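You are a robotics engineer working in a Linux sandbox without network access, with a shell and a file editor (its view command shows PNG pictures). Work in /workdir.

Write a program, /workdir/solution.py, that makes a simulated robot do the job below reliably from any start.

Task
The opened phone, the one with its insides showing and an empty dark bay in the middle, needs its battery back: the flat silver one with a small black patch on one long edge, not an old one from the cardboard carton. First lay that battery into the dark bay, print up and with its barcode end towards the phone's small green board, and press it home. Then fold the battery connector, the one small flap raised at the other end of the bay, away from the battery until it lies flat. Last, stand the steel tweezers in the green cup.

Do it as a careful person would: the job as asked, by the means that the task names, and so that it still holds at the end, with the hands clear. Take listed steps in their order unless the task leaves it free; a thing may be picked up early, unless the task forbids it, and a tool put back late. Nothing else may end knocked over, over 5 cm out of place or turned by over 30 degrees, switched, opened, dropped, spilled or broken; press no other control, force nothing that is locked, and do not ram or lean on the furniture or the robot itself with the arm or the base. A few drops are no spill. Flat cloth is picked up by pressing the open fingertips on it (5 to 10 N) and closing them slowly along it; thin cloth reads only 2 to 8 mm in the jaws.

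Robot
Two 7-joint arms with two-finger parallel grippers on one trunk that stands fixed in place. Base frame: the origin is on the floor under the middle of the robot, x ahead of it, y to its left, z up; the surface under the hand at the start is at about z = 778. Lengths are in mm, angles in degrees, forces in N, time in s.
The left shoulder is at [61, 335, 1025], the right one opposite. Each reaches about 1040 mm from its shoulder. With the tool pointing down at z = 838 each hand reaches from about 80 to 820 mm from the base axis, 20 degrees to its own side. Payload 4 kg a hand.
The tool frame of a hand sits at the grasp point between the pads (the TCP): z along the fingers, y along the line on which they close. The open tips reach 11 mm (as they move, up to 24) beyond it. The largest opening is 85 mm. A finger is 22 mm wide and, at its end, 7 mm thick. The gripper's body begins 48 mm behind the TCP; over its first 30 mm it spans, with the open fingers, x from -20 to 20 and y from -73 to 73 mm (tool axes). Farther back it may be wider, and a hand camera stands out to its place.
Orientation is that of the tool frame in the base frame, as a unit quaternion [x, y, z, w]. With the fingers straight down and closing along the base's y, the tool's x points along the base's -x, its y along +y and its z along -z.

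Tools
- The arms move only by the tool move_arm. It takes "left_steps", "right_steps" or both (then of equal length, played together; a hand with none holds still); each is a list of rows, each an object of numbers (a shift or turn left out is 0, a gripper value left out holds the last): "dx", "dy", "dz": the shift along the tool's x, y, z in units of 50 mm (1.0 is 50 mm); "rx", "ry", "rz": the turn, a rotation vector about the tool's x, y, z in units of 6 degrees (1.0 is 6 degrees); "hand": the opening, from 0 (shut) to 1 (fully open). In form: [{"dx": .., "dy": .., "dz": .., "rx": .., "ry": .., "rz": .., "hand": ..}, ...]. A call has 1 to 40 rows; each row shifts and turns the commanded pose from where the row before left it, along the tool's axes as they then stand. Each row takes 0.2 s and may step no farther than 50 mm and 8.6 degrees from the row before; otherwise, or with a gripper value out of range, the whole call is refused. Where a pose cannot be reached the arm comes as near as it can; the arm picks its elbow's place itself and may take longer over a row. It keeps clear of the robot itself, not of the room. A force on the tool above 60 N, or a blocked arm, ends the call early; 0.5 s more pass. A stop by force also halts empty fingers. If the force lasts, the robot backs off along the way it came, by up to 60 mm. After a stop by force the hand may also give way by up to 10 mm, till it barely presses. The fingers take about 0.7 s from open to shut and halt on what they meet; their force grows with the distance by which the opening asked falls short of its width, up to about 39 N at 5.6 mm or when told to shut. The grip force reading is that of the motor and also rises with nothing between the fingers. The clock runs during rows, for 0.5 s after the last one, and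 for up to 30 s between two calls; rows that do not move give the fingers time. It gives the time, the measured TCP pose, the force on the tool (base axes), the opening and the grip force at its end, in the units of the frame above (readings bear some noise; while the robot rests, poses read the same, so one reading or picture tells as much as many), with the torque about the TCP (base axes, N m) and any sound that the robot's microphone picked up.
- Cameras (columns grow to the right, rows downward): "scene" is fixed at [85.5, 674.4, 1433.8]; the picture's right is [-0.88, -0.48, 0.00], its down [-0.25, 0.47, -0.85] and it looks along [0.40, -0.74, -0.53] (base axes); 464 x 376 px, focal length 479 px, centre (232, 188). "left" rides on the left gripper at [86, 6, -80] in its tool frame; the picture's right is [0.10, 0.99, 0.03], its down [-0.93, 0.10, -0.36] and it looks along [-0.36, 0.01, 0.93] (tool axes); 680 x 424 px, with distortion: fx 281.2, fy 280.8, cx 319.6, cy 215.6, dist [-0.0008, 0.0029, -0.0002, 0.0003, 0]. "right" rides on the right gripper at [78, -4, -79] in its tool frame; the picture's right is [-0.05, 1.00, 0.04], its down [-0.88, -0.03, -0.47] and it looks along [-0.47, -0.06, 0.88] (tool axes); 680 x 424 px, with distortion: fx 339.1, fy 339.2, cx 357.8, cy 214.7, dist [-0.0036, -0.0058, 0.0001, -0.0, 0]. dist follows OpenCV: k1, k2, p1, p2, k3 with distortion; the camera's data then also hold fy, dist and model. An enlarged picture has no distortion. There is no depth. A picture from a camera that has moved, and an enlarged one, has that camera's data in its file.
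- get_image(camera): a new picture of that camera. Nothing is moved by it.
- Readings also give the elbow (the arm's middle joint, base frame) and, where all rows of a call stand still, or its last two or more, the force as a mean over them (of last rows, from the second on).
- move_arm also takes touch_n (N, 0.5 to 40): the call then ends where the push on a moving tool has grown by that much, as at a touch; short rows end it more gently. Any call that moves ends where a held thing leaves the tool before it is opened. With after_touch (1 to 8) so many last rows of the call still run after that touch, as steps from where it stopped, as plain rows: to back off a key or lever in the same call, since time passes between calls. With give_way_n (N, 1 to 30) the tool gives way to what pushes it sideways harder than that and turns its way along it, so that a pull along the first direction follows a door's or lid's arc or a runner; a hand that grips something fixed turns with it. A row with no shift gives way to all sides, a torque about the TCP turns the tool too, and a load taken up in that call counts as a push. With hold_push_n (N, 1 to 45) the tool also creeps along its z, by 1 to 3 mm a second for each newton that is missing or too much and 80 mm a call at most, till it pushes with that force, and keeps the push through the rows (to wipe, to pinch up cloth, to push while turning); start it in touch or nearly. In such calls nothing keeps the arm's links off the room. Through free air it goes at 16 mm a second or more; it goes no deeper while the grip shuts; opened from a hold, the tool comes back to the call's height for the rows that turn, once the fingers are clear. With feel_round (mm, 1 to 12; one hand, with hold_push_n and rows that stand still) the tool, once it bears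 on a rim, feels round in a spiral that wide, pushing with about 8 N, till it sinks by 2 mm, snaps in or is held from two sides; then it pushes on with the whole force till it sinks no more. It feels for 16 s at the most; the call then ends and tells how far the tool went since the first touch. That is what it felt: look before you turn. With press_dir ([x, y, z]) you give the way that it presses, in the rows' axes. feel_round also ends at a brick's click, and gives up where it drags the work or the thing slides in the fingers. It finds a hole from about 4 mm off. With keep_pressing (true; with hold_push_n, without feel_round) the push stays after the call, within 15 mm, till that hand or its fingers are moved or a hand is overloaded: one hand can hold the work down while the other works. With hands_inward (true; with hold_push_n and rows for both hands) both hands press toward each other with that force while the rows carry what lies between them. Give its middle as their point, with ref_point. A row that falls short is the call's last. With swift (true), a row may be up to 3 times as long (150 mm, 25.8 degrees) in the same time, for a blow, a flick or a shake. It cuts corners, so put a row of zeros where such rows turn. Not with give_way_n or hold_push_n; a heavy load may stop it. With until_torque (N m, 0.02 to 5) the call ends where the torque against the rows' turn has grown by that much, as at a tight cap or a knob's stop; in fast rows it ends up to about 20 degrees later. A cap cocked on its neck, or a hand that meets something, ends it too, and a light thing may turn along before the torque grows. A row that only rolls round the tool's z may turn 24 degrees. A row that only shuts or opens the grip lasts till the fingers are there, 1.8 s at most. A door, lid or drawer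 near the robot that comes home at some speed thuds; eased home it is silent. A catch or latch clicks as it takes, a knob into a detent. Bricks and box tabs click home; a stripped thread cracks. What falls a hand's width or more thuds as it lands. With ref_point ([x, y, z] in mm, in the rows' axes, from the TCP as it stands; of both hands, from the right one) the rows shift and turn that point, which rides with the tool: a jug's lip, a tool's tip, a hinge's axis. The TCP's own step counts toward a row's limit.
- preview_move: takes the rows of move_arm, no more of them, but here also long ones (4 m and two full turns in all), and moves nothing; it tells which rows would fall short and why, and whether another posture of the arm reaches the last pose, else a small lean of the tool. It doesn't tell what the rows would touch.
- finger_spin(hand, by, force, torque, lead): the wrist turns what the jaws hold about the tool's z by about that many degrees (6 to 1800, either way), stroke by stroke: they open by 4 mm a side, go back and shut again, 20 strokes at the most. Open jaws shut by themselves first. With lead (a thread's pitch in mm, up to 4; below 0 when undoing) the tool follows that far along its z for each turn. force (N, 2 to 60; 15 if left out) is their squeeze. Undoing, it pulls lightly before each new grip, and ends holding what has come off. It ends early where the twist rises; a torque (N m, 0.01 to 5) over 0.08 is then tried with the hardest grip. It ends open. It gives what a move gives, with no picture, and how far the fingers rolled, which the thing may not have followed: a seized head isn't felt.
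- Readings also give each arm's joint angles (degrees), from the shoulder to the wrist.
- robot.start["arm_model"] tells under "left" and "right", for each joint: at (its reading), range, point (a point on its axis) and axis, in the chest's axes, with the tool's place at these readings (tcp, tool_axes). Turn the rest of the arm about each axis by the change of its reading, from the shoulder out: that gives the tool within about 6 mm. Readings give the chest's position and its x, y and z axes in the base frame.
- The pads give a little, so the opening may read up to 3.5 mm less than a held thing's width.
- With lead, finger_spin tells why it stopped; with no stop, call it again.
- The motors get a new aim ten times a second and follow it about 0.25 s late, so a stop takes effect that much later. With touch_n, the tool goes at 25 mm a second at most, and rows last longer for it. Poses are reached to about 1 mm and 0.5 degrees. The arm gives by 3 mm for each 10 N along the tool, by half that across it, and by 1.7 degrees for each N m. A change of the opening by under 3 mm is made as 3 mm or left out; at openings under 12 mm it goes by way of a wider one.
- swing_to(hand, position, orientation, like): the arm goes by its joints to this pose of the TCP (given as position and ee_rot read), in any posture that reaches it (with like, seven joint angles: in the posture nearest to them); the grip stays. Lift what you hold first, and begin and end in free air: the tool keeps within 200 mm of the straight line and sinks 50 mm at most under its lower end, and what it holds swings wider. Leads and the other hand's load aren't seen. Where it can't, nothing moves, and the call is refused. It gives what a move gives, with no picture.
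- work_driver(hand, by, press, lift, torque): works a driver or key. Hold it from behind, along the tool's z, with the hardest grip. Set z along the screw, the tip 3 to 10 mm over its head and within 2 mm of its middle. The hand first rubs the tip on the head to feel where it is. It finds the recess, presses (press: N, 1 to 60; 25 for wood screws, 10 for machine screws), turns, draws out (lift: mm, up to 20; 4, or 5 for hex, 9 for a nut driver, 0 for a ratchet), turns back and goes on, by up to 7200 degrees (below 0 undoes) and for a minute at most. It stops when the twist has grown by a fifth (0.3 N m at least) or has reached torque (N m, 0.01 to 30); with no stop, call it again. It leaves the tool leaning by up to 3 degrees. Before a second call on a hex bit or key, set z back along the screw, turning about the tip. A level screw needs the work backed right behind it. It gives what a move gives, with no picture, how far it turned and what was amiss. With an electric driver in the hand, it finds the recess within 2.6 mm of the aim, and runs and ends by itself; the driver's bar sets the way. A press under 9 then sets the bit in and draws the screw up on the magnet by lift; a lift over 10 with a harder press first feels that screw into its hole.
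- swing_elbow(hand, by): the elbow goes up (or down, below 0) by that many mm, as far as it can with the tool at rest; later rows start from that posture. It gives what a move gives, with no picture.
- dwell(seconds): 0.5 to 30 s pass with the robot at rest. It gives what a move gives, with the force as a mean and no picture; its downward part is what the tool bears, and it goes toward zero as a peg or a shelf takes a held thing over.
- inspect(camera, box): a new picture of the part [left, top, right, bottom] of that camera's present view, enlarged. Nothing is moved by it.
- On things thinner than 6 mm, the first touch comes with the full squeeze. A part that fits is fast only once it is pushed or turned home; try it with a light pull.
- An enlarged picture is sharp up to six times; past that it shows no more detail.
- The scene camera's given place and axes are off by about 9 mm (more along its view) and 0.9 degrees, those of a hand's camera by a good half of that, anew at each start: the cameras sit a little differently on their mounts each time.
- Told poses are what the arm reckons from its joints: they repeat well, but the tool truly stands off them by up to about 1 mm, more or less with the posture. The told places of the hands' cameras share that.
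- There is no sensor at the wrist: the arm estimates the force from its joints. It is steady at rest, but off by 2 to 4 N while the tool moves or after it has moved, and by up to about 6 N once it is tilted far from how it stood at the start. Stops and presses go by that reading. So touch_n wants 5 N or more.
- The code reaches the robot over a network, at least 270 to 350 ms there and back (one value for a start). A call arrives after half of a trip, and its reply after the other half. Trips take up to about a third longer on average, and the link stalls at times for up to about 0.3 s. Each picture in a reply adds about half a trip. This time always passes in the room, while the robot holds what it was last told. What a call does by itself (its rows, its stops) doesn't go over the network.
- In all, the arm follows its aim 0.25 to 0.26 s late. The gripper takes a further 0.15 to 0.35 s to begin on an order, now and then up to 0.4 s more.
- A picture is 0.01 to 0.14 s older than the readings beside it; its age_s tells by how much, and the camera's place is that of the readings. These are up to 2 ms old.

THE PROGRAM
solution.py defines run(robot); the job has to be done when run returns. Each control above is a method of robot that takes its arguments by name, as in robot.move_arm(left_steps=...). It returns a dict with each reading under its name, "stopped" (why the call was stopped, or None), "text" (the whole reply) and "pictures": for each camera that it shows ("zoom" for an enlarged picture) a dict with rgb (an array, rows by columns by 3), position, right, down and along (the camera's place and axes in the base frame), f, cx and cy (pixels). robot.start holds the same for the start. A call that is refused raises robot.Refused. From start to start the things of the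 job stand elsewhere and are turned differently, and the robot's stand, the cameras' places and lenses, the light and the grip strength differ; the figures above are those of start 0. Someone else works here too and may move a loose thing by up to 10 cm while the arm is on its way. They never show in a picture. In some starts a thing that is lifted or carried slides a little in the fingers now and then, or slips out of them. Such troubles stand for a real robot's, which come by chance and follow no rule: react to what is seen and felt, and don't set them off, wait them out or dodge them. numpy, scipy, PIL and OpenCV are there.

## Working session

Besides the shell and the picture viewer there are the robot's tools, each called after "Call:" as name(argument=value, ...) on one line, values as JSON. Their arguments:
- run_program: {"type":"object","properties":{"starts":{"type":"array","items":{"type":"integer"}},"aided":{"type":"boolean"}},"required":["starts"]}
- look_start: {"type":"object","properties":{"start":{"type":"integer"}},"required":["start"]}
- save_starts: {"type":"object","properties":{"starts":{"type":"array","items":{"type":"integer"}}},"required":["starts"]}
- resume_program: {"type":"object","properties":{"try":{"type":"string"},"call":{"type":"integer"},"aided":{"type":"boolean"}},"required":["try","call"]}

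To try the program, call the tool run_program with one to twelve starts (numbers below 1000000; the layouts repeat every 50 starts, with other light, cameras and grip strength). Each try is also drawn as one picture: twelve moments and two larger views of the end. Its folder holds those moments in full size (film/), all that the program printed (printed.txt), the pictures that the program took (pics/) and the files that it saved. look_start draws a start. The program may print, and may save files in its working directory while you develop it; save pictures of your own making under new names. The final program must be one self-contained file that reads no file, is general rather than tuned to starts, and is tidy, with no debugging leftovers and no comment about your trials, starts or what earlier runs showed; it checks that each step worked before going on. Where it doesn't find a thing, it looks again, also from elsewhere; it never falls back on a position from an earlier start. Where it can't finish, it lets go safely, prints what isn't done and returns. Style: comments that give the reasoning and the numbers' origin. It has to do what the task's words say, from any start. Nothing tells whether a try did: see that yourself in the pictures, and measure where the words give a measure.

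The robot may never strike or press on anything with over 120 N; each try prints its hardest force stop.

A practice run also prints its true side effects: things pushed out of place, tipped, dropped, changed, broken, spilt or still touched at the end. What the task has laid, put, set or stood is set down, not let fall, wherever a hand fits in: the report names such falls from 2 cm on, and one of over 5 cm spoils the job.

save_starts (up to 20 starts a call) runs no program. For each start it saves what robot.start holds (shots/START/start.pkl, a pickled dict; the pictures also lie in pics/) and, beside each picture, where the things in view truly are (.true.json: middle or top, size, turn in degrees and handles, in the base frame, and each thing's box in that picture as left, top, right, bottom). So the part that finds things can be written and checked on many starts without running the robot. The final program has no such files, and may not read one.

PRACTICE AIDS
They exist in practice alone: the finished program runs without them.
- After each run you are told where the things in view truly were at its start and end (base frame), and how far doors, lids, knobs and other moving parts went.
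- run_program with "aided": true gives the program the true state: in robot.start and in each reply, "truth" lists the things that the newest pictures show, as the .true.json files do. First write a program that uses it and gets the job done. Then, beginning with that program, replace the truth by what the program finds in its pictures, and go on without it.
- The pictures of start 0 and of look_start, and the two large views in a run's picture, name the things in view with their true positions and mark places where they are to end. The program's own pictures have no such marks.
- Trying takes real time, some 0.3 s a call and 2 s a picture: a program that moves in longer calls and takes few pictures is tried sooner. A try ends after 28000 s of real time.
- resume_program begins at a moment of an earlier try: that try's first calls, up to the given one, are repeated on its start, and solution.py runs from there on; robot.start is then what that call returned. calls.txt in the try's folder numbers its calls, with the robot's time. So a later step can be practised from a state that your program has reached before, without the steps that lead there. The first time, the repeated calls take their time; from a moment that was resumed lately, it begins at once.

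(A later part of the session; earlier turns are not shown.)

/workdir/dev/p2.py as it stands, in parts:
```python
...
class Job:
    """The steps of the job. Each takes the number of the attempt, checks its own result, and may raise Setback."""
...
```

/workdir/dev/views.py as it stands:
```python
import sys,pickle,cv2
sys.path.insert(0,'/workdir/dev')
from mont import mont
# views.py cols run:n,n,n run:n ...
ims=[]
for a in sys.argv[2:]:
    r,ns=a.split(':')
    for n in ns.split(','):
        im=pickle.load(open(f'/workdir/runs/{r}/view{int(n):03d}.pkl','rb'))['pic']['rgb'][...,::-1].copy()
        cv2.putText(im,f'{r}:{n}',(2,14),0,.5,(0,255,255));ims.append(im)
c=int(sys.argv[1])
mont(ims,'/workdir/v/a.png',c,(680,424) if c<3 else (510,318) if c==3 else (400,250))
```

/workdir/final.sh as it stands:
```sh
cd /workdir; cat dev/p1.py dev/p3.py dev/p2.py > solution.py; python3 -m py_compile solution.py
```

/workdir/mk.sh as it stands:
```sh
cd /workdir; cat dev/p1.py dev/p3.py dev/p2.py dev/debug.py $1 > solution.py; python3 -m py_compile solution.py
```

View /workdir/runs/028_start31/film.png

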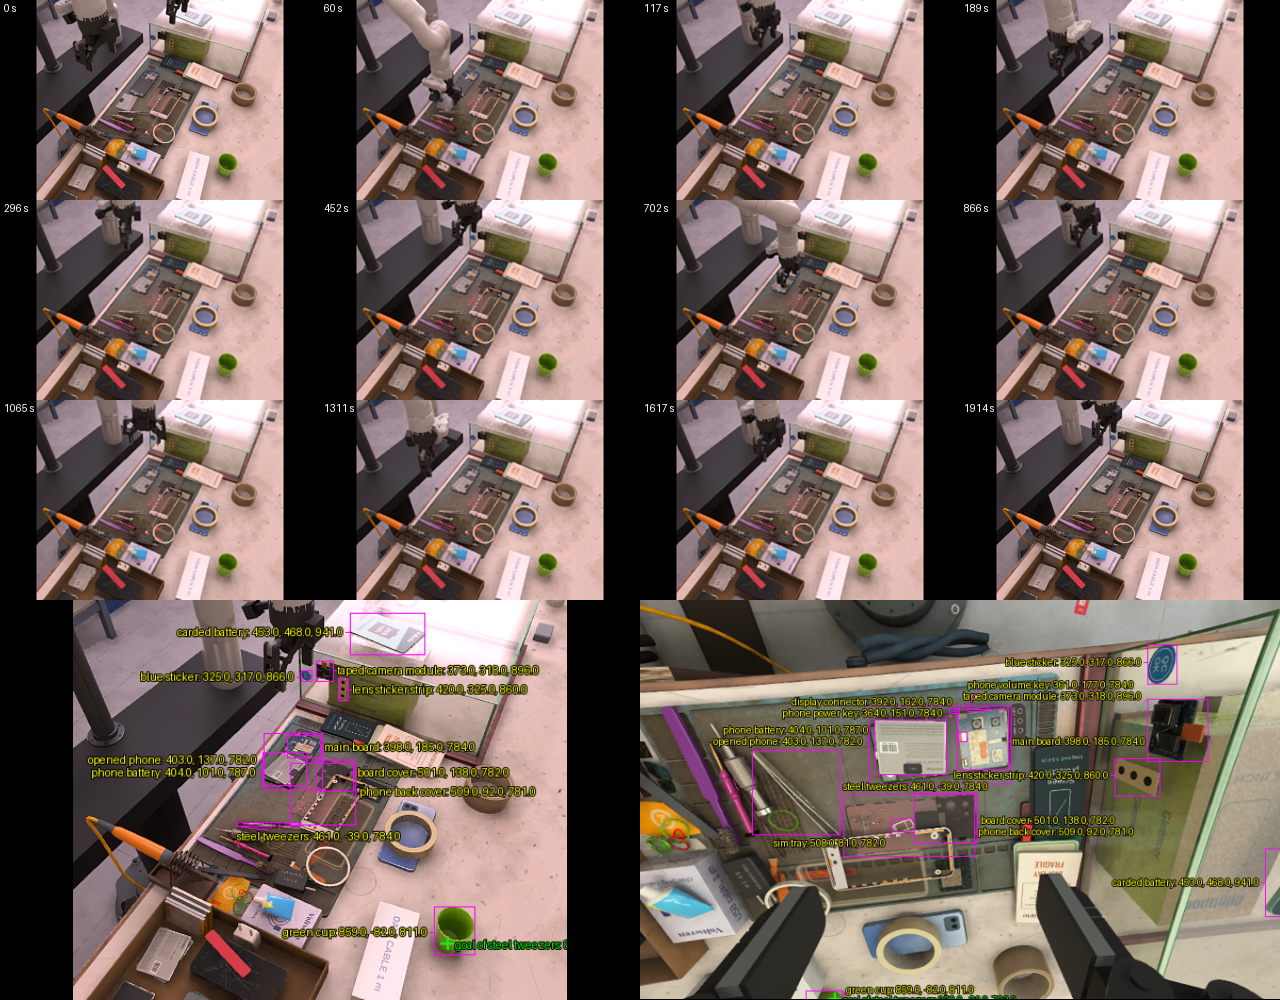

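```bash
cd /workdir; head -130 runs/028_start31/calls.txt | cut -c1-200 | awk '{printf "%s | ", $0}'; echo; ls runs/028_start31/pics/*.png | head -60 | xargs -n1 basename | tr '\n' ' '; sed -n '190,400p' dev/p1.py
```

```text
1 1.2 s dwell | 2 3.8 s move_arm | 3 5.2 s dwell | 4 7.4 s move_arm | 5 8.7 s move_arm | 6 9.0 s get_image | 7 9.5 s inspect | 8 12.1 s inspect | 9 14.1 s move_arm | 10 14.4 s inspect | 11 16.3 s move_arm | 12 16.6 s inspect | 13 20.6 s move_arm | 14 20.9 s inspect | 15 24.8 s move_arm | 16 25.2 s inspect | 17 29.1 s move_arm | 18 29.5 s inspect | 19 31.5 s move_arm | 20 31.9 s inspect | 21 36.5 s move_arm | 22 36.8 s inspect | 23 41.5 s move_arm | 24 43.1 s move_arm | 25 43.4 s inspect | 26 45.7 s inspect | 27 54.5 s move_arm | 28 54.9 s inspect | 29 56.4 s move_arm | 30 56.7 s inspect | 31 58.4 s move_arm | 32 59.6 s move_arm | 33 62.1 s move_arm | 34 63.4 s move_arm | 35 65.0 s move_arm | 36 66.7 s move_arm | 37 69.5 s move_arm | 38 70.8 s move_arm | 39 72.4 s move_arm | 40 80.8 s move_arm | 41 82.5 s move_arm | 42 82.8 s inspect | 43 83.8 s inspect | 44 92.2 s move_arm | 45 92.6 s inspect | 46 94.1 s move_arm | 47 94.4 s inspect | 48 96.1 s move_arm | 49 97.3 s move_arm | 50 100.0 s move_arm | 51 101.2 s move_arm | 52 102.7 s move_arm | 53 104.2 s move_arm | 54 109.8 s move_arm | 55 111.0 s move_arm | 56 112.7 s move_arm | 57 117.0 s move_arm | 58 118.7 s move_arm | 59 119.0 s inspect | 60 120.0 s inspect | 61 122.6 s move_arm | 62 123.8 s move_arm | 63 124.2 s inspect | 64 127.9 s move_arm | 65 129.7 s move_arm | 66 136.1 s move_arm | 67 137.4 s move_arm | 68 139.0 s move_arm | 69 141.3 s move_arm | 70 141.6 s inspect | 71 144.1 s move_arm | 72 145.3 s move_arm | 73 145.7 s inspect | 74 146.7 s inspect | 75 147.3 s inspect | 76 147.9 s inspect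 | 77 148.5 s inspect | 78 151.8 s move_arm | 79 153.0 s move_arm | 80 153.4 s inspect | 81 154.4 s inspect | 82 155.0 s inspect | 83 155.6 s inspect | 84 156.2 s inspect | 85 159.5 s move_arm | 86 160.7 s move_arm | 87 161.0 s inspect | 88 163.1 s inspect | 89 163.7 s inspect | 90 164.3 s inspect | 91 164.9 s inspect | 92 166.8 s move_arm | 93 168.0 s move_arm | 94 168.4 s inspect | 95 170.4 s inspect | 96 171.0 s inspect | 97 171.5 s inspect | 98 172.1 s inspect | 99 176.2 s move_arm | 100 177.4 s move_arm | 101 177.7 s inspect | 102 179.9 s inspect | 103 180.5 s inspect | 104 181.1 s inspect | 105 181.6 s inspect | 106 185.7 s move_arm | 107 186.9 s move_arm | 108 187.3 s inspect | 109 189.4 s inspect | 110 190.0 s inspect | 111 190.6 s inspect | 112 191.1 s inspect | 113 197.8 s move_arm | 114 199.1 s move_arm | 115 199.4 s inspect | 116 201.5 s inspect | 117 202.1 s inspect | 118 202.6 s inspect | 119 203.2 s inspect | 120 206.2 s move_arm | 121 207.5 s move_arm | 122 207.8 s inspect | 123 209.9 s inspect | 124 210.5 s inspect | 125 211.1 s inspect | 126 211.6 s inspect | 127 213.1 s move_arm | 128 214.9 s move_arm | 129 216.2 s move_arm | 130 216.5 s inspect | 
000_left.png 000_right.png 000_scene.png 007_right.png 008_zoom.png 009_zoom.png 012_zoom.png 014_zoom.png 017_zoom.png 019_zoom.png 022_zoom.png 024_zoom.png 027_zoom.png 031_zoom.png 032_zoom.png 035_zoom.png 037_zoom.png 053_zoom.png 054_zoom.png 057_zoom.png 059_zoom.png 075_zoom.png 076_zoom.png 080_zoom.png 088_zoom.png 092_zoom.png 093_zoom.png 094_zoom.png 095_zoom.png 096_zoom.png 1000_zoom.png 1001_zoom.png 1002_zoom.png 1006_zoom.png 1007_zoom.png 1008_zoom.png 1009_zoom.png 100_zoom.png 1010_zoom.png 1013_zoom.png 1014_zoom.png 1015_zoom.png 1016_zoom.png 1017_zoom.png 101_zoom.png 1021_zoom.png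 1022_zoom.png 1025_zoom.png 1028_zoom.png 1029_zoom.png 102_zoom.png 1030_zoom.png 1031_zoom.png 1032_zoom.png 1035_zoom.png 1036_zoom.png 1037_zoom.png 1038_zoom.png 1039_zoom.png 103_zoom.png 
def best_distinct(found, count=4):
    """The best few of a list of (score, frame), without repeats of nearly the same frame."""
    kept = []
    for score, frame in sorted(found, key=lambda item: -item[0]):
        if all(length(frame.place - other.place) > 20 or abs(wrap(frame.yaw - other.yaw)) > 30 for _, other in kept):
            kept.append((score, frame))
    return kept[:count]


def match_sketch(view, sketch, around, radius, lightness):
    """Likely poses of a sketched flat thing near a point, as (score, frame). They still need a closer look."""
    step = 1.5  # about a pixel at the height from which the mat is surveyed
    cells = plane_grid(sketch[0][0], step)
    drawing = np.zeros(cells.shape, np.float32)
    for (x0, x1, y0, y1), colour in sketch:
        drawing[(cells[..., 0] >= x0) & (cells[..., 0] < x1 + step / 2)
                & (cells[..., 1] >= y0) & (cells[..., 1] < y1 + step / 2)] = colour
    drawing = shades(cv2.GaussianBlur(drawing, (0, 0), 1.0), lightness)
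    grid = plane_grid((-radius, radius, -radius, radius), step)
    found = []
    for yaw in range(0, 360, 5):
        plane = Frame.level(around, yaw)
        top = shades(cv2.GaussianBlur(view.colours(plane(grid)), (0, 0), 0.7), lightness)
        score = cv2.matchTemplate(top, drawing, cv2.TM_CCOEFF_NORMED)
        places = plane(grid[:score.shape[0], :score.shape[1]] - cells[0, 0])
        score[~view.shows(places)] = 0
        best = np.unravel_index(score.argmax(), score.shape)
        found.append((score[best], Frame.level(places[best], yaw)))
    return best_distinct(found)


# -------------------------------------------------------------------------------------------------- seeing the phone

def find_bosses(view, guess, doubt):
    """The bosses that show, and their pixels, for a phone that lies within doubt mm of the guess."""
    step = 0.2
    grid = guess(plane_grid(np.array([-1, 1, -1, 1]) * (42 + doubt), step))
    brass = view.colours(grid) @ BRASS
    radius = length(plane_grid((-2, 2, -2, 2), step))
    ring = ndimage.gaussian_filter(np.float32((radius > 0.8) & (radius < 1.5)), 1.2)  # a boss from above
    score = cv2.matchTemplate(np.pad(brass, len(ring) // 2, mode="edge"), ring, cv2.TM_CCOEFF_NORMED)
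    peaks = (score == ndimage.maximum_filter(score, 15)) & (score > 0.55) & view.shows(grid)
    i, j = np.array(np.nonzero(peaks[1:-1, 1:-1])) + 1
    rings = guess.local(grid[i, j])
    rings[:, 0] += step * peak_offset(score[i, j - 1], score[i, j], score[i, j + 1])
    rings[:, 1] += step * peak_offset(score[i - 1, j], score[i, j], score[i + 1, j])

    # Other specks look like rings too, so take the placing of the whole pattern that meets most of them.
    # An error in the guessed height changes the pattern's scale.
    best, best_votes = None, 0
    for yaw, scale in itertools.product(range(-6, 7, 2), 1 + doubt * np.linspace(-0.006, 0.006, 7)):
        shifts = rings[:, None] - scale * BOSSES @ turn(UP * yaw).T
        for shift in shifts[length(shifts) < doubt]:
            misses = length(shifts - shift)
            votes = np.maximum(0, 1 - (misses.min(0) / 2.5) ** 2).sum()
            if votes > best_votes:
                best, best_votes = misses, votes
    if best_votes < 4.5:
        return BOSSES[:0], np.zeros((0, 2))
    hit = best.min(0) < 2.5
    bosses, rings = BOSSES[hit], rings[best.argmin(0)[hit]]

    # Real bosses follow one affine map of the pattern to well within their own radius.
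    real = length((bosses + UP) @ np.linalg.lstsq(bosses + UP, rings, rcond=None)[0] - rings) < 0.9
    return bosses[real], view.pixels(guess(rings[real]))


def track_bosses(view, guess):
    """Like find_bosses for a close guess, by the outer halves alone: a battery over the bay hides the inner ones."""
    step = 0.1
    cells = plane_grid((-2.2, 2.2, 0.2, 2.2), step)
    arc = ndimage.gaussian_filter(np.float32(abs(length(cells) - 1.15) < 0.35), 0.2 / step)
    grid = plane_grid((-4.2, 4.2, -1.3, 3.7), step)
    hit, seen = [], []
    for boss in BOSSES:
        outward = [1, np.sign(boss[1]), 1]
        score = cv2.matchTemplate(view.colours(guess(boss + grid * outward)) @ BRASS, arc, cv2.TM_CCOEFF_NORMED)
        best = np.unravel_index(score.argmax(), score.shape)
        seen.append(guess(boss + (grid[best] - cells[0, 0]) * outward))
        hit.append(score[best] > 0.7 and view.shows(seen[-1]))
    return BOSSES[hit], view.pixels(seen)[hit]


def fit_phone(view, guess, found, least):
    """The level pose of the phone that explains the bosses found, or None if they are too few or disagree."""
    bosses, pixels = found
    if len(bosses) < least:
        return None
    fit = least_squares(lambda x: (view.pixels(Frame.level(x[:3], x[3])(bosses)) - pixels).ravel(),
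                        [*guess.place, guess.yaw], loss="soft_l1", f_scale=0.5)
    return Frame.level(fit.x[:3], fit.x[3]) if np.median(abs(fit.fun)) < 2.0 else None


def fit_mount(sights, phone):
    """The camera's error on its mount and the phone's pose, fitted together to the bosses seen from several sides.

    Each miss is divided by its expected size: 0.2 pixels for a boss, 0.25 mm and 0.04 degrees for the wobble (the
    arm's own error, which differs from posture to posture), and 6 mm for the height of the bench.
    """
    def misses(x):
        frame = Frame.level(x[6:9], x[9])
        wobble = x[10:].reshape(-1, 6)
        off = [(view.pixels(frame(bosses), view.told.nudged(x[:6] + w)) - pixels).ravel() / 0.2
               for (view, bosses, pixels), w in zip(sights, wobble)]
        return np.concatenate(off + [(wobble / np.repeat([0.25, 0.04], 3)).ravel(), x[:6] / MOUNT_DOUBT,
                                     [(x[8] - BENCH_Z - MAT_THICK - RIM_HEIGHT) / 6.0]])

    first = np.concatenate([np.zeros(6), phone.place, [phone.yaw], np.zeros(6 * len(sights))])
    x = least_squares(misses, least_squares(misses, first).x, loss="soft_l1").x
    if abs(x[10:].reshape(-1, 6)[:, :3]).max() > 1.5:  # the arm is never off by more than about 1 mm
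        raise Setback("the phone has moved between two pictures")
    return x[:6], Frame.level(x[6:9], x[9])


def green_end_ahead(view, phone):
    """The bosses look alike both ways round, so compare the boards: x must point to the greener, less blue one."""
    ahead, behind = (shades(view.colours(phone(plane_grid((x, x + 6, -28, 16), 1.0))), 0) for x in (43, -50))
    return np.median(ahead, axis=(0, 1)).sum() > np.median(behind, axis=(0, 1)).sum()


def flap_is_flat(view, phone):
    """The connector's head is evenly bright; while it is raised, the dark slot of its socket shows there instead."""
    grey = view.colours(phone(plane_grid(FLAP_HEAD, 0.3))).mean(-1)
    return np.percentile(grey, 4) > 0.75 * np.percentile(grey, 90)


# ------------------------------------------------------------------------------------------------ seeing the battery

def box_edges(box, spacing, margin):
    """Pairs of a point and its outward normal along the sides of a box, a margin away from the corners."""
    x0, x1, y0, y1 = box
    xs = np.linspace(x0 + margin, x1 - margin, max(2, round((x1 - x0) / spacing)))
    ys = np.linspace(y0 + margin, y1 - margin, max(2, round((y1 - y0) / spacing)))
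    return np.array([[[x, y, 0], [0, side, 0]] for y, side in ((y0, -1), (y1, 1)) for x in xs]
                    + [[[x, y, 0], [side, 0, 0]] for x, side in ((x0, -1), (x1, 1)) for y in ys], float)


def battery_border(half):
    """The edges of a border round the battery's face, without the stretch that the black patch covers."""
    edges = box_edges((-half[0], half[0], -half[1], half[1]), 4.0, 4.0)
    return edges[(abs(edges[:, 0, 0]) > PATCH[1] + 3) | (edges[:, 0, 1] < 0)]


def trace_edges(view, frame, edges, kind, span):
    """Look up to span mm across each edge for a step or a light line. Gives the edges found and their pixels."""
    step = 0.05
    points, normals = edges[:, 0], edges[:, 1]
    offsets = np.arange(-span - 1, span + 1 + step / 2, step)
    across = points[:, None] + offsets[:, None] * normals[:, None]
    sideways = np.cross(normals, UP)[:, None]
    profile = np.mean([view.colours(frame(across + s * sideways)).mean(-1) for s in np.linspace(-1.5, 1.5, 11)], 0)
    profile /= profile.max(1, keepdims=True) + 10  # so that the contrast asked for holds in any light
    if kind == "line":
        response = -ndimage.gaussian_filter1d(profile, 0.22 / step, order=2, truncate=6) * (0.22 / step) ** 2
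    else:
        response = ndimage.gaussian_filter1d(profile, 0.3 / step, order=1) * (0.3 / step)
        response *= 1 if kind == "dark inside" else -1
    rows, best = np.arange(len(points)), np.where(abs(offsets) <= span, response, -1).argmax(1)
    seen = frame(points + offsets[best, None] * normals)
    good = (response[rows, best] > 0.015) & (abs(offsets[best]) < span - step) & view.shows(seen)
    return edges[good], view.pixels(seen[good])


def fit_battery(view, guess):
    """The battery's full pose near a guess, or None unless most of its print is where it belongs.

    That demand also tells the new battery from the old ones, and its barcode end from the other.
    """
    patch = box_edges(PATCH, 3.0, 4.5)
    patch = (patch[patch[:, 1, 1] <= 0], "dark inside")
    label = (box_edges(BARCODE, 4.0, 2.5), "light inside")
    outline = (battery_border(BATTERY_HALF), "light inside")
    line = (battery_border(BATTERY_LINE), "line")
    weights = np.array([0, 0, 1 / 3, 1 / 4, 1 / 4, 0])  # the guess's height is good to 3 mm, its tilt to 4 degrees
    step = np.zeros(6)

    # The outline catches the battery from far off. The print is the finer measure: no side wall or shadow shifts it.
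    for parts, span, noise in (((outline, patch), 5.0, 0.6), ((outline, patch), 2.0, 0.3),
                               ((line, patch, label), 0.9, 0.1), ((line, patch, label), 0.6, 0.08)):
        frame = guess.nudged(step)
        traced = [trace_edges(view, frame, edges, kind, span) for edges, kind in parts]
        edges, pixels = (np.concatenate(column) for column in zip(*traced))
        if len(edges) < 20:
            return None

        def misses(x):
            off = np.sum((view.on_plane(pixels, guess.nudged(x)) - edges[:, 0]) * edges[:, 1], axis=1)
            return np.concatenate([off / noise, x * weights])

        fit = least_squares(misses, step, loss="cauchy" if span < 5 else "soft_l1")
        step = fit.x
    share = np.sum(abs(fit.fun[:-6]) * noise < 0.25) / sum(len(edges) for edges, _ in parts)
    return guess.nudged(step) if share > 0.55 else None  # fingers and glare may hide the rest
```

```bash
cd /workdir; python3 - <<'E'
import cv2,numpy as np
ims=[cv2.resize(cv2.imread(f'/workdir/runs/028_start31/pics/{n}_zoom.png'),(510,318)) for n in ('037','053','054','057','059','075','076','080','088')]
cv2.imwrite('/workdir/v/a.png',np.vstack([np.hstack(ims[i:i+3]) for i in (0,3,6)]))
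E
cat > dev/x6.py <<'E'

_lay = Job.lay_battery
def _l(self, attempt):
    if attempt > 3: raise SystemError('enough')
    return _lay(self, attempt)
Job.lay_battery = _l
_run2 = run
def run(robot):
    try: _run2(robot)
    except SystemError: pass
E
bash mk.sh dev/x6.py
```

```text
(no output)
```

View /workdir/v/a.png

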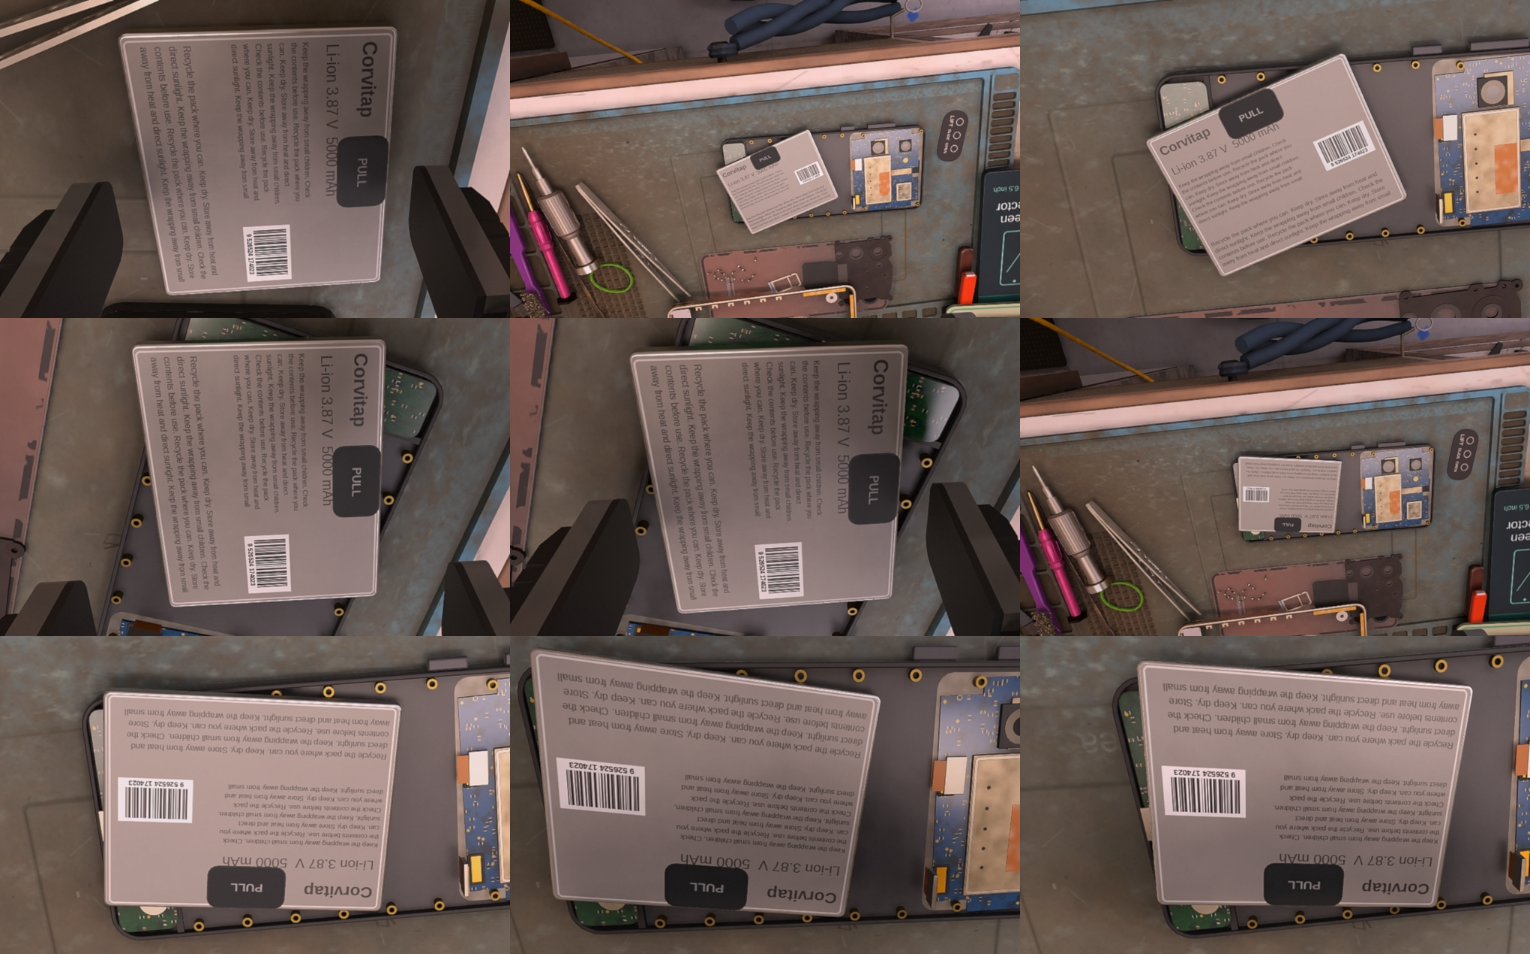

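Call:
run_program(starts=[31], aided=true)

```text
start 31: the program ran to its end; ended at 274 s after 129 calls; force stops 0; side effects: none; picture: runs/029_start31/film.png
truly, at the start (base frame, mm): opened phone middle [407.0, 117.0, 782.0], turned -87.0 degrees; battery connector middle [428.0, 139.0, 791.0], turned to 88.0 degrees (shut 0.0, open 100.0); steel tweezers middle [461.0, -39.0, 784.0], turned 30.0 degrees; green cup middle [859.0, -82.0, 811.0], turned 130.0 degrees; taped camera module middle [373.0, 318.0, 896.0], turned 5.0 degrees; lens sticker strip middle [420.0, 325.0, 860.0], turned 5.0 degrees; green display box middle [469.0, 395.0, 889.0], turned -84.0 degrees; carded battery middle [453.0, 468.0, 941.0], turned -95.0 degrees; green display box middle [469.0, 396.0, 849.0], turned -85.0 degrees; blue sticker middle [325.0, 317.0, 866.0], turned 5.0 degrees; flux pen middle [533.0, 248.0, 791.0], turned 4.0 degrees; screen protector pack middle [489.0, 288.0, 790.0], turned -84.0 degrees; wooden-handled pry stick middle [519.0, 246.0, 783.0], turned 3.0 degrees; soldering iron middle [365.0, -230.0, 850.0], turned -168.0 degrees; protector sleeve middle [600.0, 281.0, 793.0], turned -83.0 degrees; board cover middle [501.0, 138.0, 782.0], turned -86.0 degrees
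truly, at the end (base frame, mm): opened phone middle [408.0, 118.0, 782.0], turned -87.0 degrees; battery connector middle [428.0, 145.0, 784.0], turned to -0.0 degrees (shut 0.0, open 100.0); steel tweezers middle [874.0, -80.0, 837.0], turned -161.0 degrees; green cup middle [858.0, -82.0, 811.0], turned 130.0 degrees; carded battery middle [453.0, 468.0, 941.0], turned -95.0 degrees; thin tape roll middle [616.0, -70.0, 796.0], turned -85.0 degrees; glue tube middle [582.0, -195.0, 819.0], turned 21.0 degrees; black charger middle [580.0, -123.0, 789.0], turned 15.0 degrees; charging flex cable middle [587.0, -97.0, 783.0], turned -85.0 degrees; ribbon cable middle [579.0, -32.0, 782.0], turned -88.0 degrees; pink screwdriver swivel cap middle [509.0, -106.0, 787.0], turned to 0.1 degrees (shut 0.0, open 360.0); green display box middle [469.0, 395.0, 889.0], turned -84.0 degrees; clear phone case middle [590.0, 22.0, 786.0], turned -86.0 degrees; phone middle frame middle [551.0, 64.0, 793.0], turned -87.0 degrees; rubber band middle [495.0, -68.0, 780.0], turned -85.0 degrees; lilac cable box middle [600.0, -200.0, 792.0], turned -85.0 degrees
truly, parts that move: battery connector turns from 0 (shut) to 100 (open) degrees: 88 at the start, -0 to 88 on the way, -0 at the end; grey screwdriver swivel cap turns from 0 (shut) to 360 (open) degrees: 0 at the start, 0 to 0 on the way, 0 at the end; steel tweezers leg turns from 0 (shut) to 5 (open) degrees: -0 at the start, -0 to 5.1 on the way, -0 at the end; display connector turns from 0 (shut) to 100 (open) degrees: -0 at the start, -0 to -0 on the way, -0 at the end; phone power key slides from 0 (shut) to 1 (open) mm: -0 at the start, -0 to -0 on the way, -0 at the end; phone volume key slides from 0 (shut) to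 1 (open) mm: -0 at the start, -0 to -0 on the way, -0 at the end; pink screwdriver swivel cap turns from 0 (shut) to 360 (open) degrees: 0.1 at the start, 0.1 to 0.1 on the way, 0.1 at the end; sim tray catch slides from 0 (shut) to 1 (open) mm: -0 at the start, -0 to -0 on the way, -0 at the end
setback: a move was cut short: stopped in row 6 (right hand): the held thing left the tool; the commanded pose is now the measured one
setback: a move was cut short: stopped in row 8 (right hand): the held thing left the tool; the commanded pose is now the measured one
```

```bash
cd /workdir; cat > solution.py <<'E'
def run(robot):
    print(' | '.join(l for l in robot.start['text'].split('\n') if not l.startswith(('left','chest','right_elbow','right_joint'))))
    r=robot.get_image(camera='right')
    print([(t['name'],t['centre'],t['yaw'],t['tilt']) for t in r['truth'] if t['name'] in('opened phone','phone battery')])
    robot.inspect(camera='scene',box=[160,100,290,205])
E
```

```text
(no output)
```

Call:
resume_program(try="028_start31", call=53, aided=true)

```text
start 31: the program ran to its end; ended at 105 s after 2 calls; force stops 0; side effects: battery is still touched; picture: runs/030_start31/film.png
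truly, at the start (base frame, mm): opened phone middle [407.0, 117.0, 782.0], turned -87.0 degrees; battery connector middle [428.0, 139.0, 791.0], turned to 88.0 degrees (shut 0.0, open 100.0); steel tweezers middle [461.0, -39.0, 784.0], turned 30.0 degrees; green cup middle [859.0, -82.0, 811.0], turned 130.0 degrees; taped camera module middle [373.0, 318.0, 896.0], turned 5.0 degrees; lens sticker strip middle [420.0, 325.0, 860.0], turned 5.0 degrees; green display box middle [469.0, 395.0, 889.0], turned -84.0 degrees; carded battery middle [453.0, 468.0, 941.0], turned -95.0 degrees; green display box middle [469.0, 396.0, 849.0], turned -85.0 degrees; blue sticker middle [325.0, 317.0, 866.0], turned 5.0 degrees; flux pen middle [533.0, 248.0, 791.0], turned 4.0 degrees; screen protector pack middle [489.0, 288.0, 790.0], turned -84.0 degrees; wooden-handled pry stick middle [519.0, 246.0, 783.0], turned 3.0 degrees; soldering iron middle [365.0, -230.0, 850.0], turned -168.0 degrees; protector sleeve middle [600.0, 281.0, 793.0], turned -83.0 degrees; board cover middle [501.0, 138.0, 782.0], turned -86.0 degrees
truly, at the end (base frame, mm): opened phone middle [407.0, 117.0, 782.0], turned -87.0 degrees; battery connector middle [428.0, 139.0, 791.0], turned to 88.0 degrees (shut 0.0, open 100.0); steel tweezers middle [461.0, -39.0, 784.0], turned 30.0 degrees; green cup middle [859.0, -82.0, 811.0], turned 130.0 degrees; phone battery middle [411.0, 80.0, 797.0], turned 113.0 degrees; display connector middle [398.0, 143.0, 784.0], turned to -0.0 degrees (shut 0.0, open 100.0); phone power key middle [368.0, 134.0, 784.0], slid to -0.0 (shut 0.0, open 1.0); tiny screw middle [481.0, 56.0, 782.0], turned -4.0 degrees; tiny screw middle [489.0, 42.0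, 782.0], turned -128.0 degrees; silicone repair mat middle [493.0, 57.0, 779.0], turned -85.0 degrees; main board middle [404.0, 166.0, 784.0], turned -85.0 degrees; tiny screw middle [492.0, 45.0, 782.0], turned -117.0 degrees; tiny screw middle [498.0, 54.0, 782.0], turned -57.0 degrees; phone volume key middle [367.0, 160.0, 784.0], slid to -0.0 (shut 0.0, open 1.0); tiny screw middle [494.0, 36.0, 782.0], turned -57.0 degrees; tiny screw middle [502.0, 50.0, 782.0], turned -48.0 degrees
truly, parts that move: battery connector turns from 0 (shut) to 100 (open) degrees: 88 at the start, 88 to 88 on the way, 88 at the end; grey screwdriver swivel cap turns from 0 (shut) to 360 (open) degrees: 0 at the start, 0 to 0 on the way, 0 at the end; steel tweezers leg turns from 0 (shut) to 5 (open) degrees: -0 at the start, -0 to -0 on the way, -0 at the end; display connector turns from 0 (shut) to 100 (open) degrees: -0 at the start, -0 to -0 on the way, -0 at the end; phone power key slides from 0 (shut) to 1 (open) mm: -0 at the start, -0 to -0 on the way, -0 at the end; phone volume key slides from 0 (shut) to 1 (open) mm: -0 at the start, -0 to -0 on the way, -0 at the end; pink screwdriver swivel cap turns from 0 (shut) to 360 (open) degrees: 0.1 at the start, 0.1 to 0.1 on the way, 0.1 at the end
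time: 104.2 | right_position: [410.6, 79.6, 813.8] | right_ee_rot: [0.834, -0.552, -0.002, -0.001] | right_contact_force: [0.6, -0.5, -1.3] | right_moment: [0.04, 0.05, 0.03] | right_finger_gap: 62.0 | right_finger_force: 20.1 | right joints allow a turn about the tool's z of: [100.0, -330.0]
[('opened phone', [407.0, 117.0, 782.0], -87.0, 0), ('phone battery', [411.0, 80.0, 797.0], 113.0, 0)]
```

Call:
resume_program(try="028_start31", call=54, aided=true)

```text
start 31: the program ran to its end; ended at 111 s after 2 calls; force stops 0; side effects: battery is still touched; picture: runs/031_start31/film.png
truly, at the start (base frame, mm): opened phone middle [407.0, 117.0, 782.0], turned -87.0 degrees; battery connector middle [428.0, 139.0, 791.0], turned to 88.0 degrees (shut 0.0, open 100.0); steel tweezers middle [461.0, -39.0, 784.0], turned 30.0 degrees; green cup middle [859.0, -82.0, 811.0], turned 130.0 degrees; taped camera module middle [373.0, 318.0, 896.0], turned 5.0 degrees; lens sticker strip middle [420.0, 325.0, 860.0], turned 5.0 degrees; green display box middle [469.0, 395.0, 889.0], turned -84.0 degrees; carded battery middle [453.0, 468.0, 941.0], turned -95.0 degrees; green display box middle [469.0, 396.0, 849.0], turned -85.0 degrees; blue sticker middle [325.0, 317.0, 866.0], turned 5.0 degrees; flux pen middle [533.0, 248.0, 791.0], turned 4.0 degrees; screen protector pack middle [489.0, 288.0, 790.0], turned -84.0 degrees; wooden-handled pry stick middle [519.0, 246.0, 783.0], turned 3.0 degrees; soldering iron middle [365.0, -230.0, 850.0], turned -168.0 degrees; protector sleeve middle [600.0, 281.0, 793.0], turned -83.0 degrees; board cover middle [501.0, 138.0, 782.0], turned -86.0 degrees
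truly, at the end (base frame, mm): opened phone middle [407.0, 117.0, 782.0], turned -87.0 degrees; battery connector middle [428.0, 139.0, 791.0], turned to 88.0 degrees (shut 0.0, open 100.0); steel tweezers middle [461.0, -39.0, 784.0], turned 30.0 degrees; green cup middle [859.0, -82.0, 811.0], turned 130.0 degrees; phone battery middle [408.0, 80.0, 799.0], turned -87.0 degrees; display connector middle [398.0, 143.0, 784.0], turned to -0.0 degrees (shut 0.0, open 100.0); phone power key middle [368.0, 134.0, 784.0], slid to -0.0 (shut 0.0, open 1.0); tiny screw middle [481.0, 56.0, 782.0], turned -4.0 degrees; main board middle [404.0, 166.0, 784.0], turned -85.0 degrees; tiny screw middle [489.0, 42.0, 782.0], turned -128.0 degrees; silicone repair mat middle [493.0, 57.0, 779.0], turned -85.0 degrees; phone volume key middle [367.0, 160.0, 784.0], slid to -0.0 (shut 0.0, open 1.0); tiny screw middle [492.0, 45.0, 782.0], turned -117.0 degrees; tiny screw middle [498.0, 54.0, 782.0], turned -57.0 degrees; tiny screw middle [494.0, 36.0, 782.0], turned -57.0 degrees; tiny screw middle [502.0, 50.0, 782.0], turned -48.0 degrees
truly, parts that move: battery connector turns from 0 (shut) to 100 (open) degrees: 88 at the start, 88 to 88 on the way, 88 at the end; display connector turns from 0 (shut) to 100 (open) degrees: -0 at the start, -0 to -0 on the way, -0 at the end; phone power key slides from 0 (shut) to 1 (open) mm: -0 at the start, -0 to -0 on the way, -0 at the end; phone volume key slides from 0 (shut) to 1 (open) mm: -0 at the start, -0 to -0 on the way, -0 at the end
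time: 110.0 | right_position: [408.2, 79.1, 815.2] | right_ee_rot: [0.688, 0.725, -0.003, 0.001] | right_contact_force: [1.7, -0.5, -0.6] | right_moment: [0.04, 0.31, 0.0] | right_finger_gap: 62.0 | right_finger_force: 20.1 | right joints allow a turn about the tool's z of: [260.0, -170.0]
[('opened phone', [407.0, 117.0, 782.0], -87.0, 0), ('phone battery', [408.0, 80.0, 799.0], -87.0, 0)]
```

Call:
resume_program(try="028_start31", call=55, aided=true)

```text
start 31: the program ran to its end; ended at 113 s after 2 calls; force stops 0; side effects: the hand isn't clear of phone; picture: runs/032_start31/film.png
truly, at the start (base frame, mm): opened phone middle [407.0, 117.0, 782.0], turned -87.0 degrees; battery connector middle [428.0, 139.0, 791.0], turned to 88.0 degrees (shut 0.0, open 100.0); steel tweezers middle [461.0, -39.0, 784.0], turned 30.0 degrees; green cup middle [859.0, -82.0, 811.0], turned 130.0 degrees; taped camera module middle [373.0, 318.0, 896.0], turned 5.0 degrees; lens sticker strip middle [420.0, 325.0, 860.0], turned 5.0 degrees; green display box middle [469.0, 395.0, 889.0], turned -84.0 degrees; carded battery middle [453.0, 468.0, 941.0], turned -95.0 degrees; green display box middle [469.0, 396.0, 849.0], turned -85.0 degrees; blue sticker middle [325.0, 317.0, 866.0], turned 5.0 degrees; flux pen middle [533.0, 248.0, 791.0], turned 4.0 degrees; screen protector pack middle [489.0, 288.0, 790.0], turned -84.0 degrees; wooden-handled pry stick middle [519.0, 246.0, 783.0], turned 3.0 degrees; soldering iron middle [365.0, -230.0, 850.0], turned -168.0 degrees; protector sleeve middle [600.0, 281.0, 793.0], turned -83.0 degrees; board cover middle [501.0, 138.0, 782.0], turned -86.0 degrees
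truly, at the end (base frame, mm): opened phone middle [407.0, 117.0, 782.0], turned -87.0 degrees; battery connector middle [428.0, 139.0, 791.0], turned to 88.0 degrees (shut 0.0, open 100.0); steel tweezers middle [461.0, -39.0, 784.0], turned 30.0 degrees; green cup middle [859.0, -82.0, 811.0], turned 130.0 degrees; phone battery middle [409.0, 80.0, 786.0], turned -87.0 degrees; display connector middle [398.0, 143.0, 784.0], turned to -0.0 degrees (shut 0.0, open 100.0); phone power key middle [368.0, 134.0, 784.0], slid to -0.0 (shut 0.0, open 1.0); tiny screw middle [481.0, 56.0, 782.0], turned -4.0 degrees; main board middle [404.0, 166.0, 784.0], turned -85.0 degrees; tiny screw middle [489.0, 42.0, 782.0], turned -128.0 degrees; silicone repair mat middle [493.0, 57.0, 779.0], turned -85.0 degrees; phone volume key middle [367.0, 160.0, 784.0], slid to -0.0 (shut 0.0, open 1.0); tiny screw middle [492.0, 45.0, 782.0], turned -117.0 degrees; tiny screw middle [498.0, 54.0, 782.0], turned -57.0 degrees; tiny screw middle [494.0, 36.0, 782.0], turned -57.0 degrees; tiny screw middle [502.0, 50.0, 782.0], turned -48.0 degrees
truly, parts that move: battery connector turns from 0 (shut) to 100 (open) degrees: 88 at the start, 88 to 88 on the way, 88 at the end; display connector turns from 0 (shut) to 100 (open) degrees: -0 at the start, -0 to -0 on the way, -0 at the end; phone power key slides from 0 (shut) to 1 (open) mm: -0 at the start, -0 to -0 on the way, -0 at the end; phone volume key slides from 0 (shut) to 1 (open) mm: -0 at the start, -0 to -0 on the way, -0 at the end
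time: 111.8 | right_position: [408.5, 79.4, 815.4] | right_ee_rot: [0.689, 0.725, -0.003, 0.0] | right_contact_force: [1.7, -0.5, 0.1] | right_mean force: [1.73, -0.49, -0.12] | right_moment: [0.04, 0.32, 0.01] | right_finger_gap: 62.8 | right_finger_force: 0.1 | right joints allow a turn about the tool's z of: [260.0, -170.0]
[('opened phone', [407.0, 117.0, 782.0], -87.0, 0), ('phone battery', [409.0, 80.0, 786.0], -87.0, 3)]
```

```bash
cd /workdir; ls -a runs/028_start31 runs/031_start31; for n in 059 075; do cat runs/028_start31/pics/${n}_zoom.json; echo; done; grep -n "SETBACK" -B8 -A6 runs/029_start31/log.txt | cut -c1-220
```

```text
runs/028_start31:
.
..
calls.txt
film
film.png
pics
printed.txt
solution.py

runs/031_start31:
.
..
calls.txt
film
film.png
pics
printed.txt
solution.py
{"position": [436.9, 8.8, 891.2], "right": [-0.9211, -0.3801, 0.0843], "down": [-0.3162, 0.8566, 0.4078], "along": [-0.2273, 0.349, -0.9092], "f": 630.9, "cx": 434.8, "cy": 79.6, "age_s": 0.02}
{"position": [294.4, 81.7, 1103.5], "right": [0.0115, 0.9966, 0.0814], "down": [0.9144, -0.0434, 0.4025], "along": [0.4048, 0.0697, -0.9118], "f": 555.9, "cx": 410.5, "cy": 274.8, "age_s": 0.019}
33-#33 r t63 [403.6, -13.7, 796.1] F [1.0, -1.6, -0.1] g 68.40 0.00 j [63 42 32 102 -31 44 -95]
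34-#34 r t65 [403.5, -13.5, 798.0] F [0.7, -1.5, 2.0] g 62.00 20.50 j [63 42 32 102 -31 45 -95]
35-TRUTH phone battery [404.0, -13.0, 781.0] -> [403.0, -13.0, 798.0] 100.00 0
36-#35 r t67 [403.3, -13.5, 814.0] F [1.2, -1.8, -0.8] g 62.00 20.30 j [64 41 33 102 -30 47 -96]
37-= pick_battery <0.33 0.00 15.02 y-179.93 t0.26>
38-== place_battery <0.33 0.00 15.02 y-179.93 t0.26>
39-TRUTH phone battery [403.0, -13.0, 798.0] -> [406.0, 33.0, 787.0] 98.00 7
40-#36 r t68 [407.0, 52.9, 814.9] F [-0.6, -0.3, -0.1] g 58.80 0.10 j [67 46 33 91 -30 53 -104] stopped in row 6 (right hand): the held thing left the tool; the commanded pose is now the measured one
41:SETBACK a move was cut short: stopped in row 6 (right hand): the held thing left the tool; the commanded pose is now the measured one
42-== let_go
43-#37 r t70 [407.0, 53.0, 814.9] F [-0.7, -0.5, -0.2] g 67.20 0.10 j [67 46 33 91 -30 53 -104]
44-#38 r t72 [407.2, 53.3, 858.7] F [1.2, 0.4, -0.7] g 67.20 0.10 j [68 42 35 88 -27 58 -106]
45-== lay_battery 1
46-#39 r t80 [368.5, 52.6, 1026.2] F [0.4, 0.6, -1.3] g 66.80 0.10 j [37 28 -22 76 10 78 114]
47-#40 r t82 [366.6, 52.8, 1028.6] F [1.0, -0.1, -1.1] g 67.20 0.10 j [38 28 -22 76 10 79 120]
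--
58-#50 r t102 [409.0, 30.3, 801.1] F [1.5, -1.0, 0.4] g 68.00 0.20 j [63 43 31 101 -40 44 -91]
59-#51 r t104 [408.4, 30.5, 802.5] F [0.1, -1.9, 4.0] g 62.00 19.90 j [62 42 31 101 -40 44 -91]
60-TRUTH phone battery [409.0, 33.0, 787.0] -> [409.0, 32.0, 797.0] 98.00 7
61-#52 r t105 [408.6, 29.8, 812.9] F [0.9, -0.4, -0.7] g 62.00 20.40 j [63 42 32 100 -39 45 -92]
62-= pick_battery <0.31 0.00 14.13 y-179.96 t0.51>
63-== place_battery <0.31 0.00 14.13 y-179.96 t0.51>
64-TRUTH phone battery [409.0, 32.0, 797.0] -> [410.0, 83.0, 787.0] 101.00 0
65-#53 r t107 [410.0, 79.7, 815.8] F [0.1, -0.9, -1.3] g 59.60 0.00 j [64 44 28 92 -33 48 -84] stopped in row 8 (right hand): the held thing left the tool; the commanded pose is now the measured one
66:SETBACK a move was cut short: stopped in row 8 (right hand): the held thing left the tool; the commanded pose is now the measured one
67-== let_go
68-#54 r t109 [409.8, 79.9, 815.8] F [0.1, -1.0, -1.2] g 67.60 0.00 j [64 44 28 92 -33 48 -84]
69-#55 r t111 [409.6, 80.0, 858.5] F [1.3, -0.9, 0.1] g 67.60 0.20 j [65 40 30 90 -30 53 -86]
70-== lay_battery 2
71-#56 r t120 [369.9, 79.6, 1027.8] F [1.0, 0.5, -1.2] g 67.60 0.10 j [40 31 -22 71 11 80 119]
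72-#57 r t121 [369.9, 79.6, 1027.8] F [0.9, 0.6, -1.2] g 85.20 0.10 j [40 31 -22 71 11 80 119]
```

```bash
cd /workdir; cat > solution.py <<'E'
def run(robot):
    print(robot.start['stopped'], ' | '.join(l for l in robot.start['text'].split('\n') if not l.startswith(('left','chest','right_elbow'))))
    r=robot.get_image(camera='right')
    print([(t['name'],t['centre'],t['yaw'],t['tilt']) for t in r['truth'] if t['name'] in('opened phone','phone battery')])
E
```

```text
(no output)
```

Call:
resume_program(try="028_start31", call=58, aided=true)

```text
start 31: the program ran to its end; ended at 118 s after 1 calls; force stops 0; side effects: none; picture: runs/033_start31/film.png
truly, at the start (base frame, mm): opened phone middle [407.0, 117.0, 782.0], turned -87.0 degrees; battery connector middle [428.0, 139.0, 791.0], turned to 88.0 degrees (shut 0.0, open 100.0); steel tweezers middle [461.0, -39.0, 784.0], turned 30.0 degrees; green cup middle [859.0, -82.0, 811.0], turned 130.0 degrees; taped camera module middle [373.0, 318.0, 896.0], turned 5.0 degrees; lens sticker strip middle [420.0, 325.0, 860.0], turned 5.0 degrees; green display box middle [469.0, 395.0, 889.0], turned -84.0 degrees; carded battery middle [453.0, 468.0, 941.0], turned -95.0 degrees; green display box middle [469.0, 396.0, 849.0], turned -85.0 degrees; blue sticker middle [325.0, 317.0, 866.0], turned 5.0 degrees; flux pen middle [533.0, 248.0, 791.0], turned 4.0 degrees; screen protector pack middle [489.0, 288.0, 790.0], turned -84.0 degrees; wooden-handled pry stick middle [519.0, 246.0, 783.0], turned 3.0 degrees; soldering iron middle [365.0, -230.0, 850.0], turned -168.0 degrees; protector sleeve middle [600.0, 281.0, 793.0], turned -83.0 degrees; board cover middle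 [501.0, 138.0, 782.0], turned -86.0 degrees
truly, at the end (base frame, mm): opened phone middle [407.0, 117.0, 782.0], turned -87.0 degrees; battery connector middle [428.0, 139.0, 791.0], turned to 88.0 degrees (shut 0.0, open 100.0); steel tweezers middle [461.0, -39.0, 784.0], turned 30.0 degrees; green cup middle [859.0, -82.0, 811.0], turned 130.0 degrees; carded battery middle [453.0, 468.0, 941.0], turned -95.0 degrees; phone battery middle [408.0, 81.0, 787.0], turned -154.0 degrees; display connector middle [398.0, 143.0, 784.0], turned to -0.0 degrees (shut 0.0, open 100.0); taped camera module middle [373.0, 318.0, 896.0], turned 5.0 degrees; phone power key middle [368.0, 134.0, 784.0], slid to -0.0 (shut 0.0, open 1.0); phone volume key middle [367.0, 160.0, 784.0], slid to -0.0 (shut 0.0, open 1.0); main board middle [404.0, 166.0, 784.0], turned -85.0 degrees; blue sticker middle [325.0, 317.0, 866.0], turned 5.0 degrees; pry card middle [378.0, 220.0, 780.0], turned -5.0 degrees; lens sticker strip middle [420.0, 325.0, 860.0], turned 5.0 degrees; board cover middle [501.0, 138.0, 782.0], turned -86.0 degrees; sim tray middle [508.0, 81.0, 782.0], turned -70.0 degrees
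truly, parts that move: battery connector turns from 0 (shut) to 100 (open) degrees: 88 at the start, 88 to 88 on the way, 88 at the end; display connector turns from 0 (shut) to 100 (open) degrees: -0 at the start, -0 to -0 on the way, -0 at the end; phone power key slides from 0 (shut) to 1 (open) mm: -0 at the start, -0 to -0 on the way, -0 at the end; phone volume key slides from 0 (shut) to 1 (open) mm: -0 at the start, -0 to -0 on the way, -0 at the end
None time: 117.1 | right_position: [387.0, 113.8, 1029.2] | right_ee_rot: [0.48, 0.877, -0.002, 0.003] | right_contact_force: [0.6, -1.3, 0.3] | right_mean force: [0.6, -1.33, 0.38] | right_moment: [0.19, 0.13, 0.03] | right_finger_gap: 85.2 | right_finger_force: 0.1 | right_joint angles: [46.0, 35.7, -15.7, 60.8, 9.5, 84.7, 62.9] | right joints allow a turn about the tool's z of: [270.0, -130.0]
[('opened phone', [407.0, 117.0, 782.0], -87.0, 0), ('phone battery', [408.0, 81.0, 787.0], -154.0, 0)]
```

```bash
cd /workdir; bash final.sh
grep -n "fit_phone\|^==" runs/029_start31/log.txt | cut -c1-60 | tr '\n' '|'; python3 dev/views.py 3 029_start31:$(grep "fit_phone" runs/029_start31/log.txt | sed 's/.*view\([0-9]*\) .*/\1/' | uniq | head -9 | paste -sd,)
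```

```text
2:== calibrate 0|6:fit_phone view8 <412.52 92.59 786.60 y-85.00 t0.00> -> <41|18:fit_phone view20 <407.73 96.59 787.83 y-87.11 t0.00> -> <|20:fit_phone view22 <407.71 96.56 787.79 y-87.10 t0.00> -> <|21:== lay_battery 0|26:== pick_battery <402.92 -12.48 783.32 y99.74 t0.16> {'alo|38:== place_battery <0.33 0.00 15.02 y-179.93 t0.26>|42:== let_go|45:== lay_battery 1|51:== pick_battery <405.71 32.97 789.10 y98.16 t7.28> {'alon|63:== place_battery <0.31 0.00 14.13 y-179.96 t0.51>|67:== let_go|70:== lay_battery 2|75:== pick_battery <409.12 83.67 789.67 y100.73 t0.12> {'alo|87:== place_battery <13.69 0.00 14.80 y179.72 t0.13>|92:fit_phone view71 <407.71 96.65 784.07 y-87.11 t0.00> -> <|98:fit_phone view75 <408.59 96.89 783.83 y-86.75 t0.00> -> <|100:== seat_misses <408.57 97.80 789.42 y-86.73 t0.24>|106:fit_phone view79 <408.41 96.93 783.78 y-86.76 t0.00> -> |109:== seat_misses <408.46 97.40 785.85 y-86.75 t0.13>|111:== press_battery 0|114:== press (6, 6) snap|118:== press (16, 24, 32, 40, 48) snap|124:fit_phone view88 <408.47 96.84 783.96 y-86.76 t0.00> -> |126:== seat_misses <408.46 97.53 786.07 y-86.75 t0.07>|128:== fold_connector 0|133:== press (6, 10, 14, 18) click|139:fit_phone view97 <408.70 96.85 784.15 y-86.74 t0.00> -> |141:== stand_tweezers 0|149:== pick_tweezers <409.86 -75.48 778.47 y31.75 t0.00> Fal|163:== carry_to_cup [856.31 -82.12 775.47] [-94.31 0. 23.28]|174:== put_in_cup [857.34 -81.28 775.47] [-94.31 0. 23.28]|
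```

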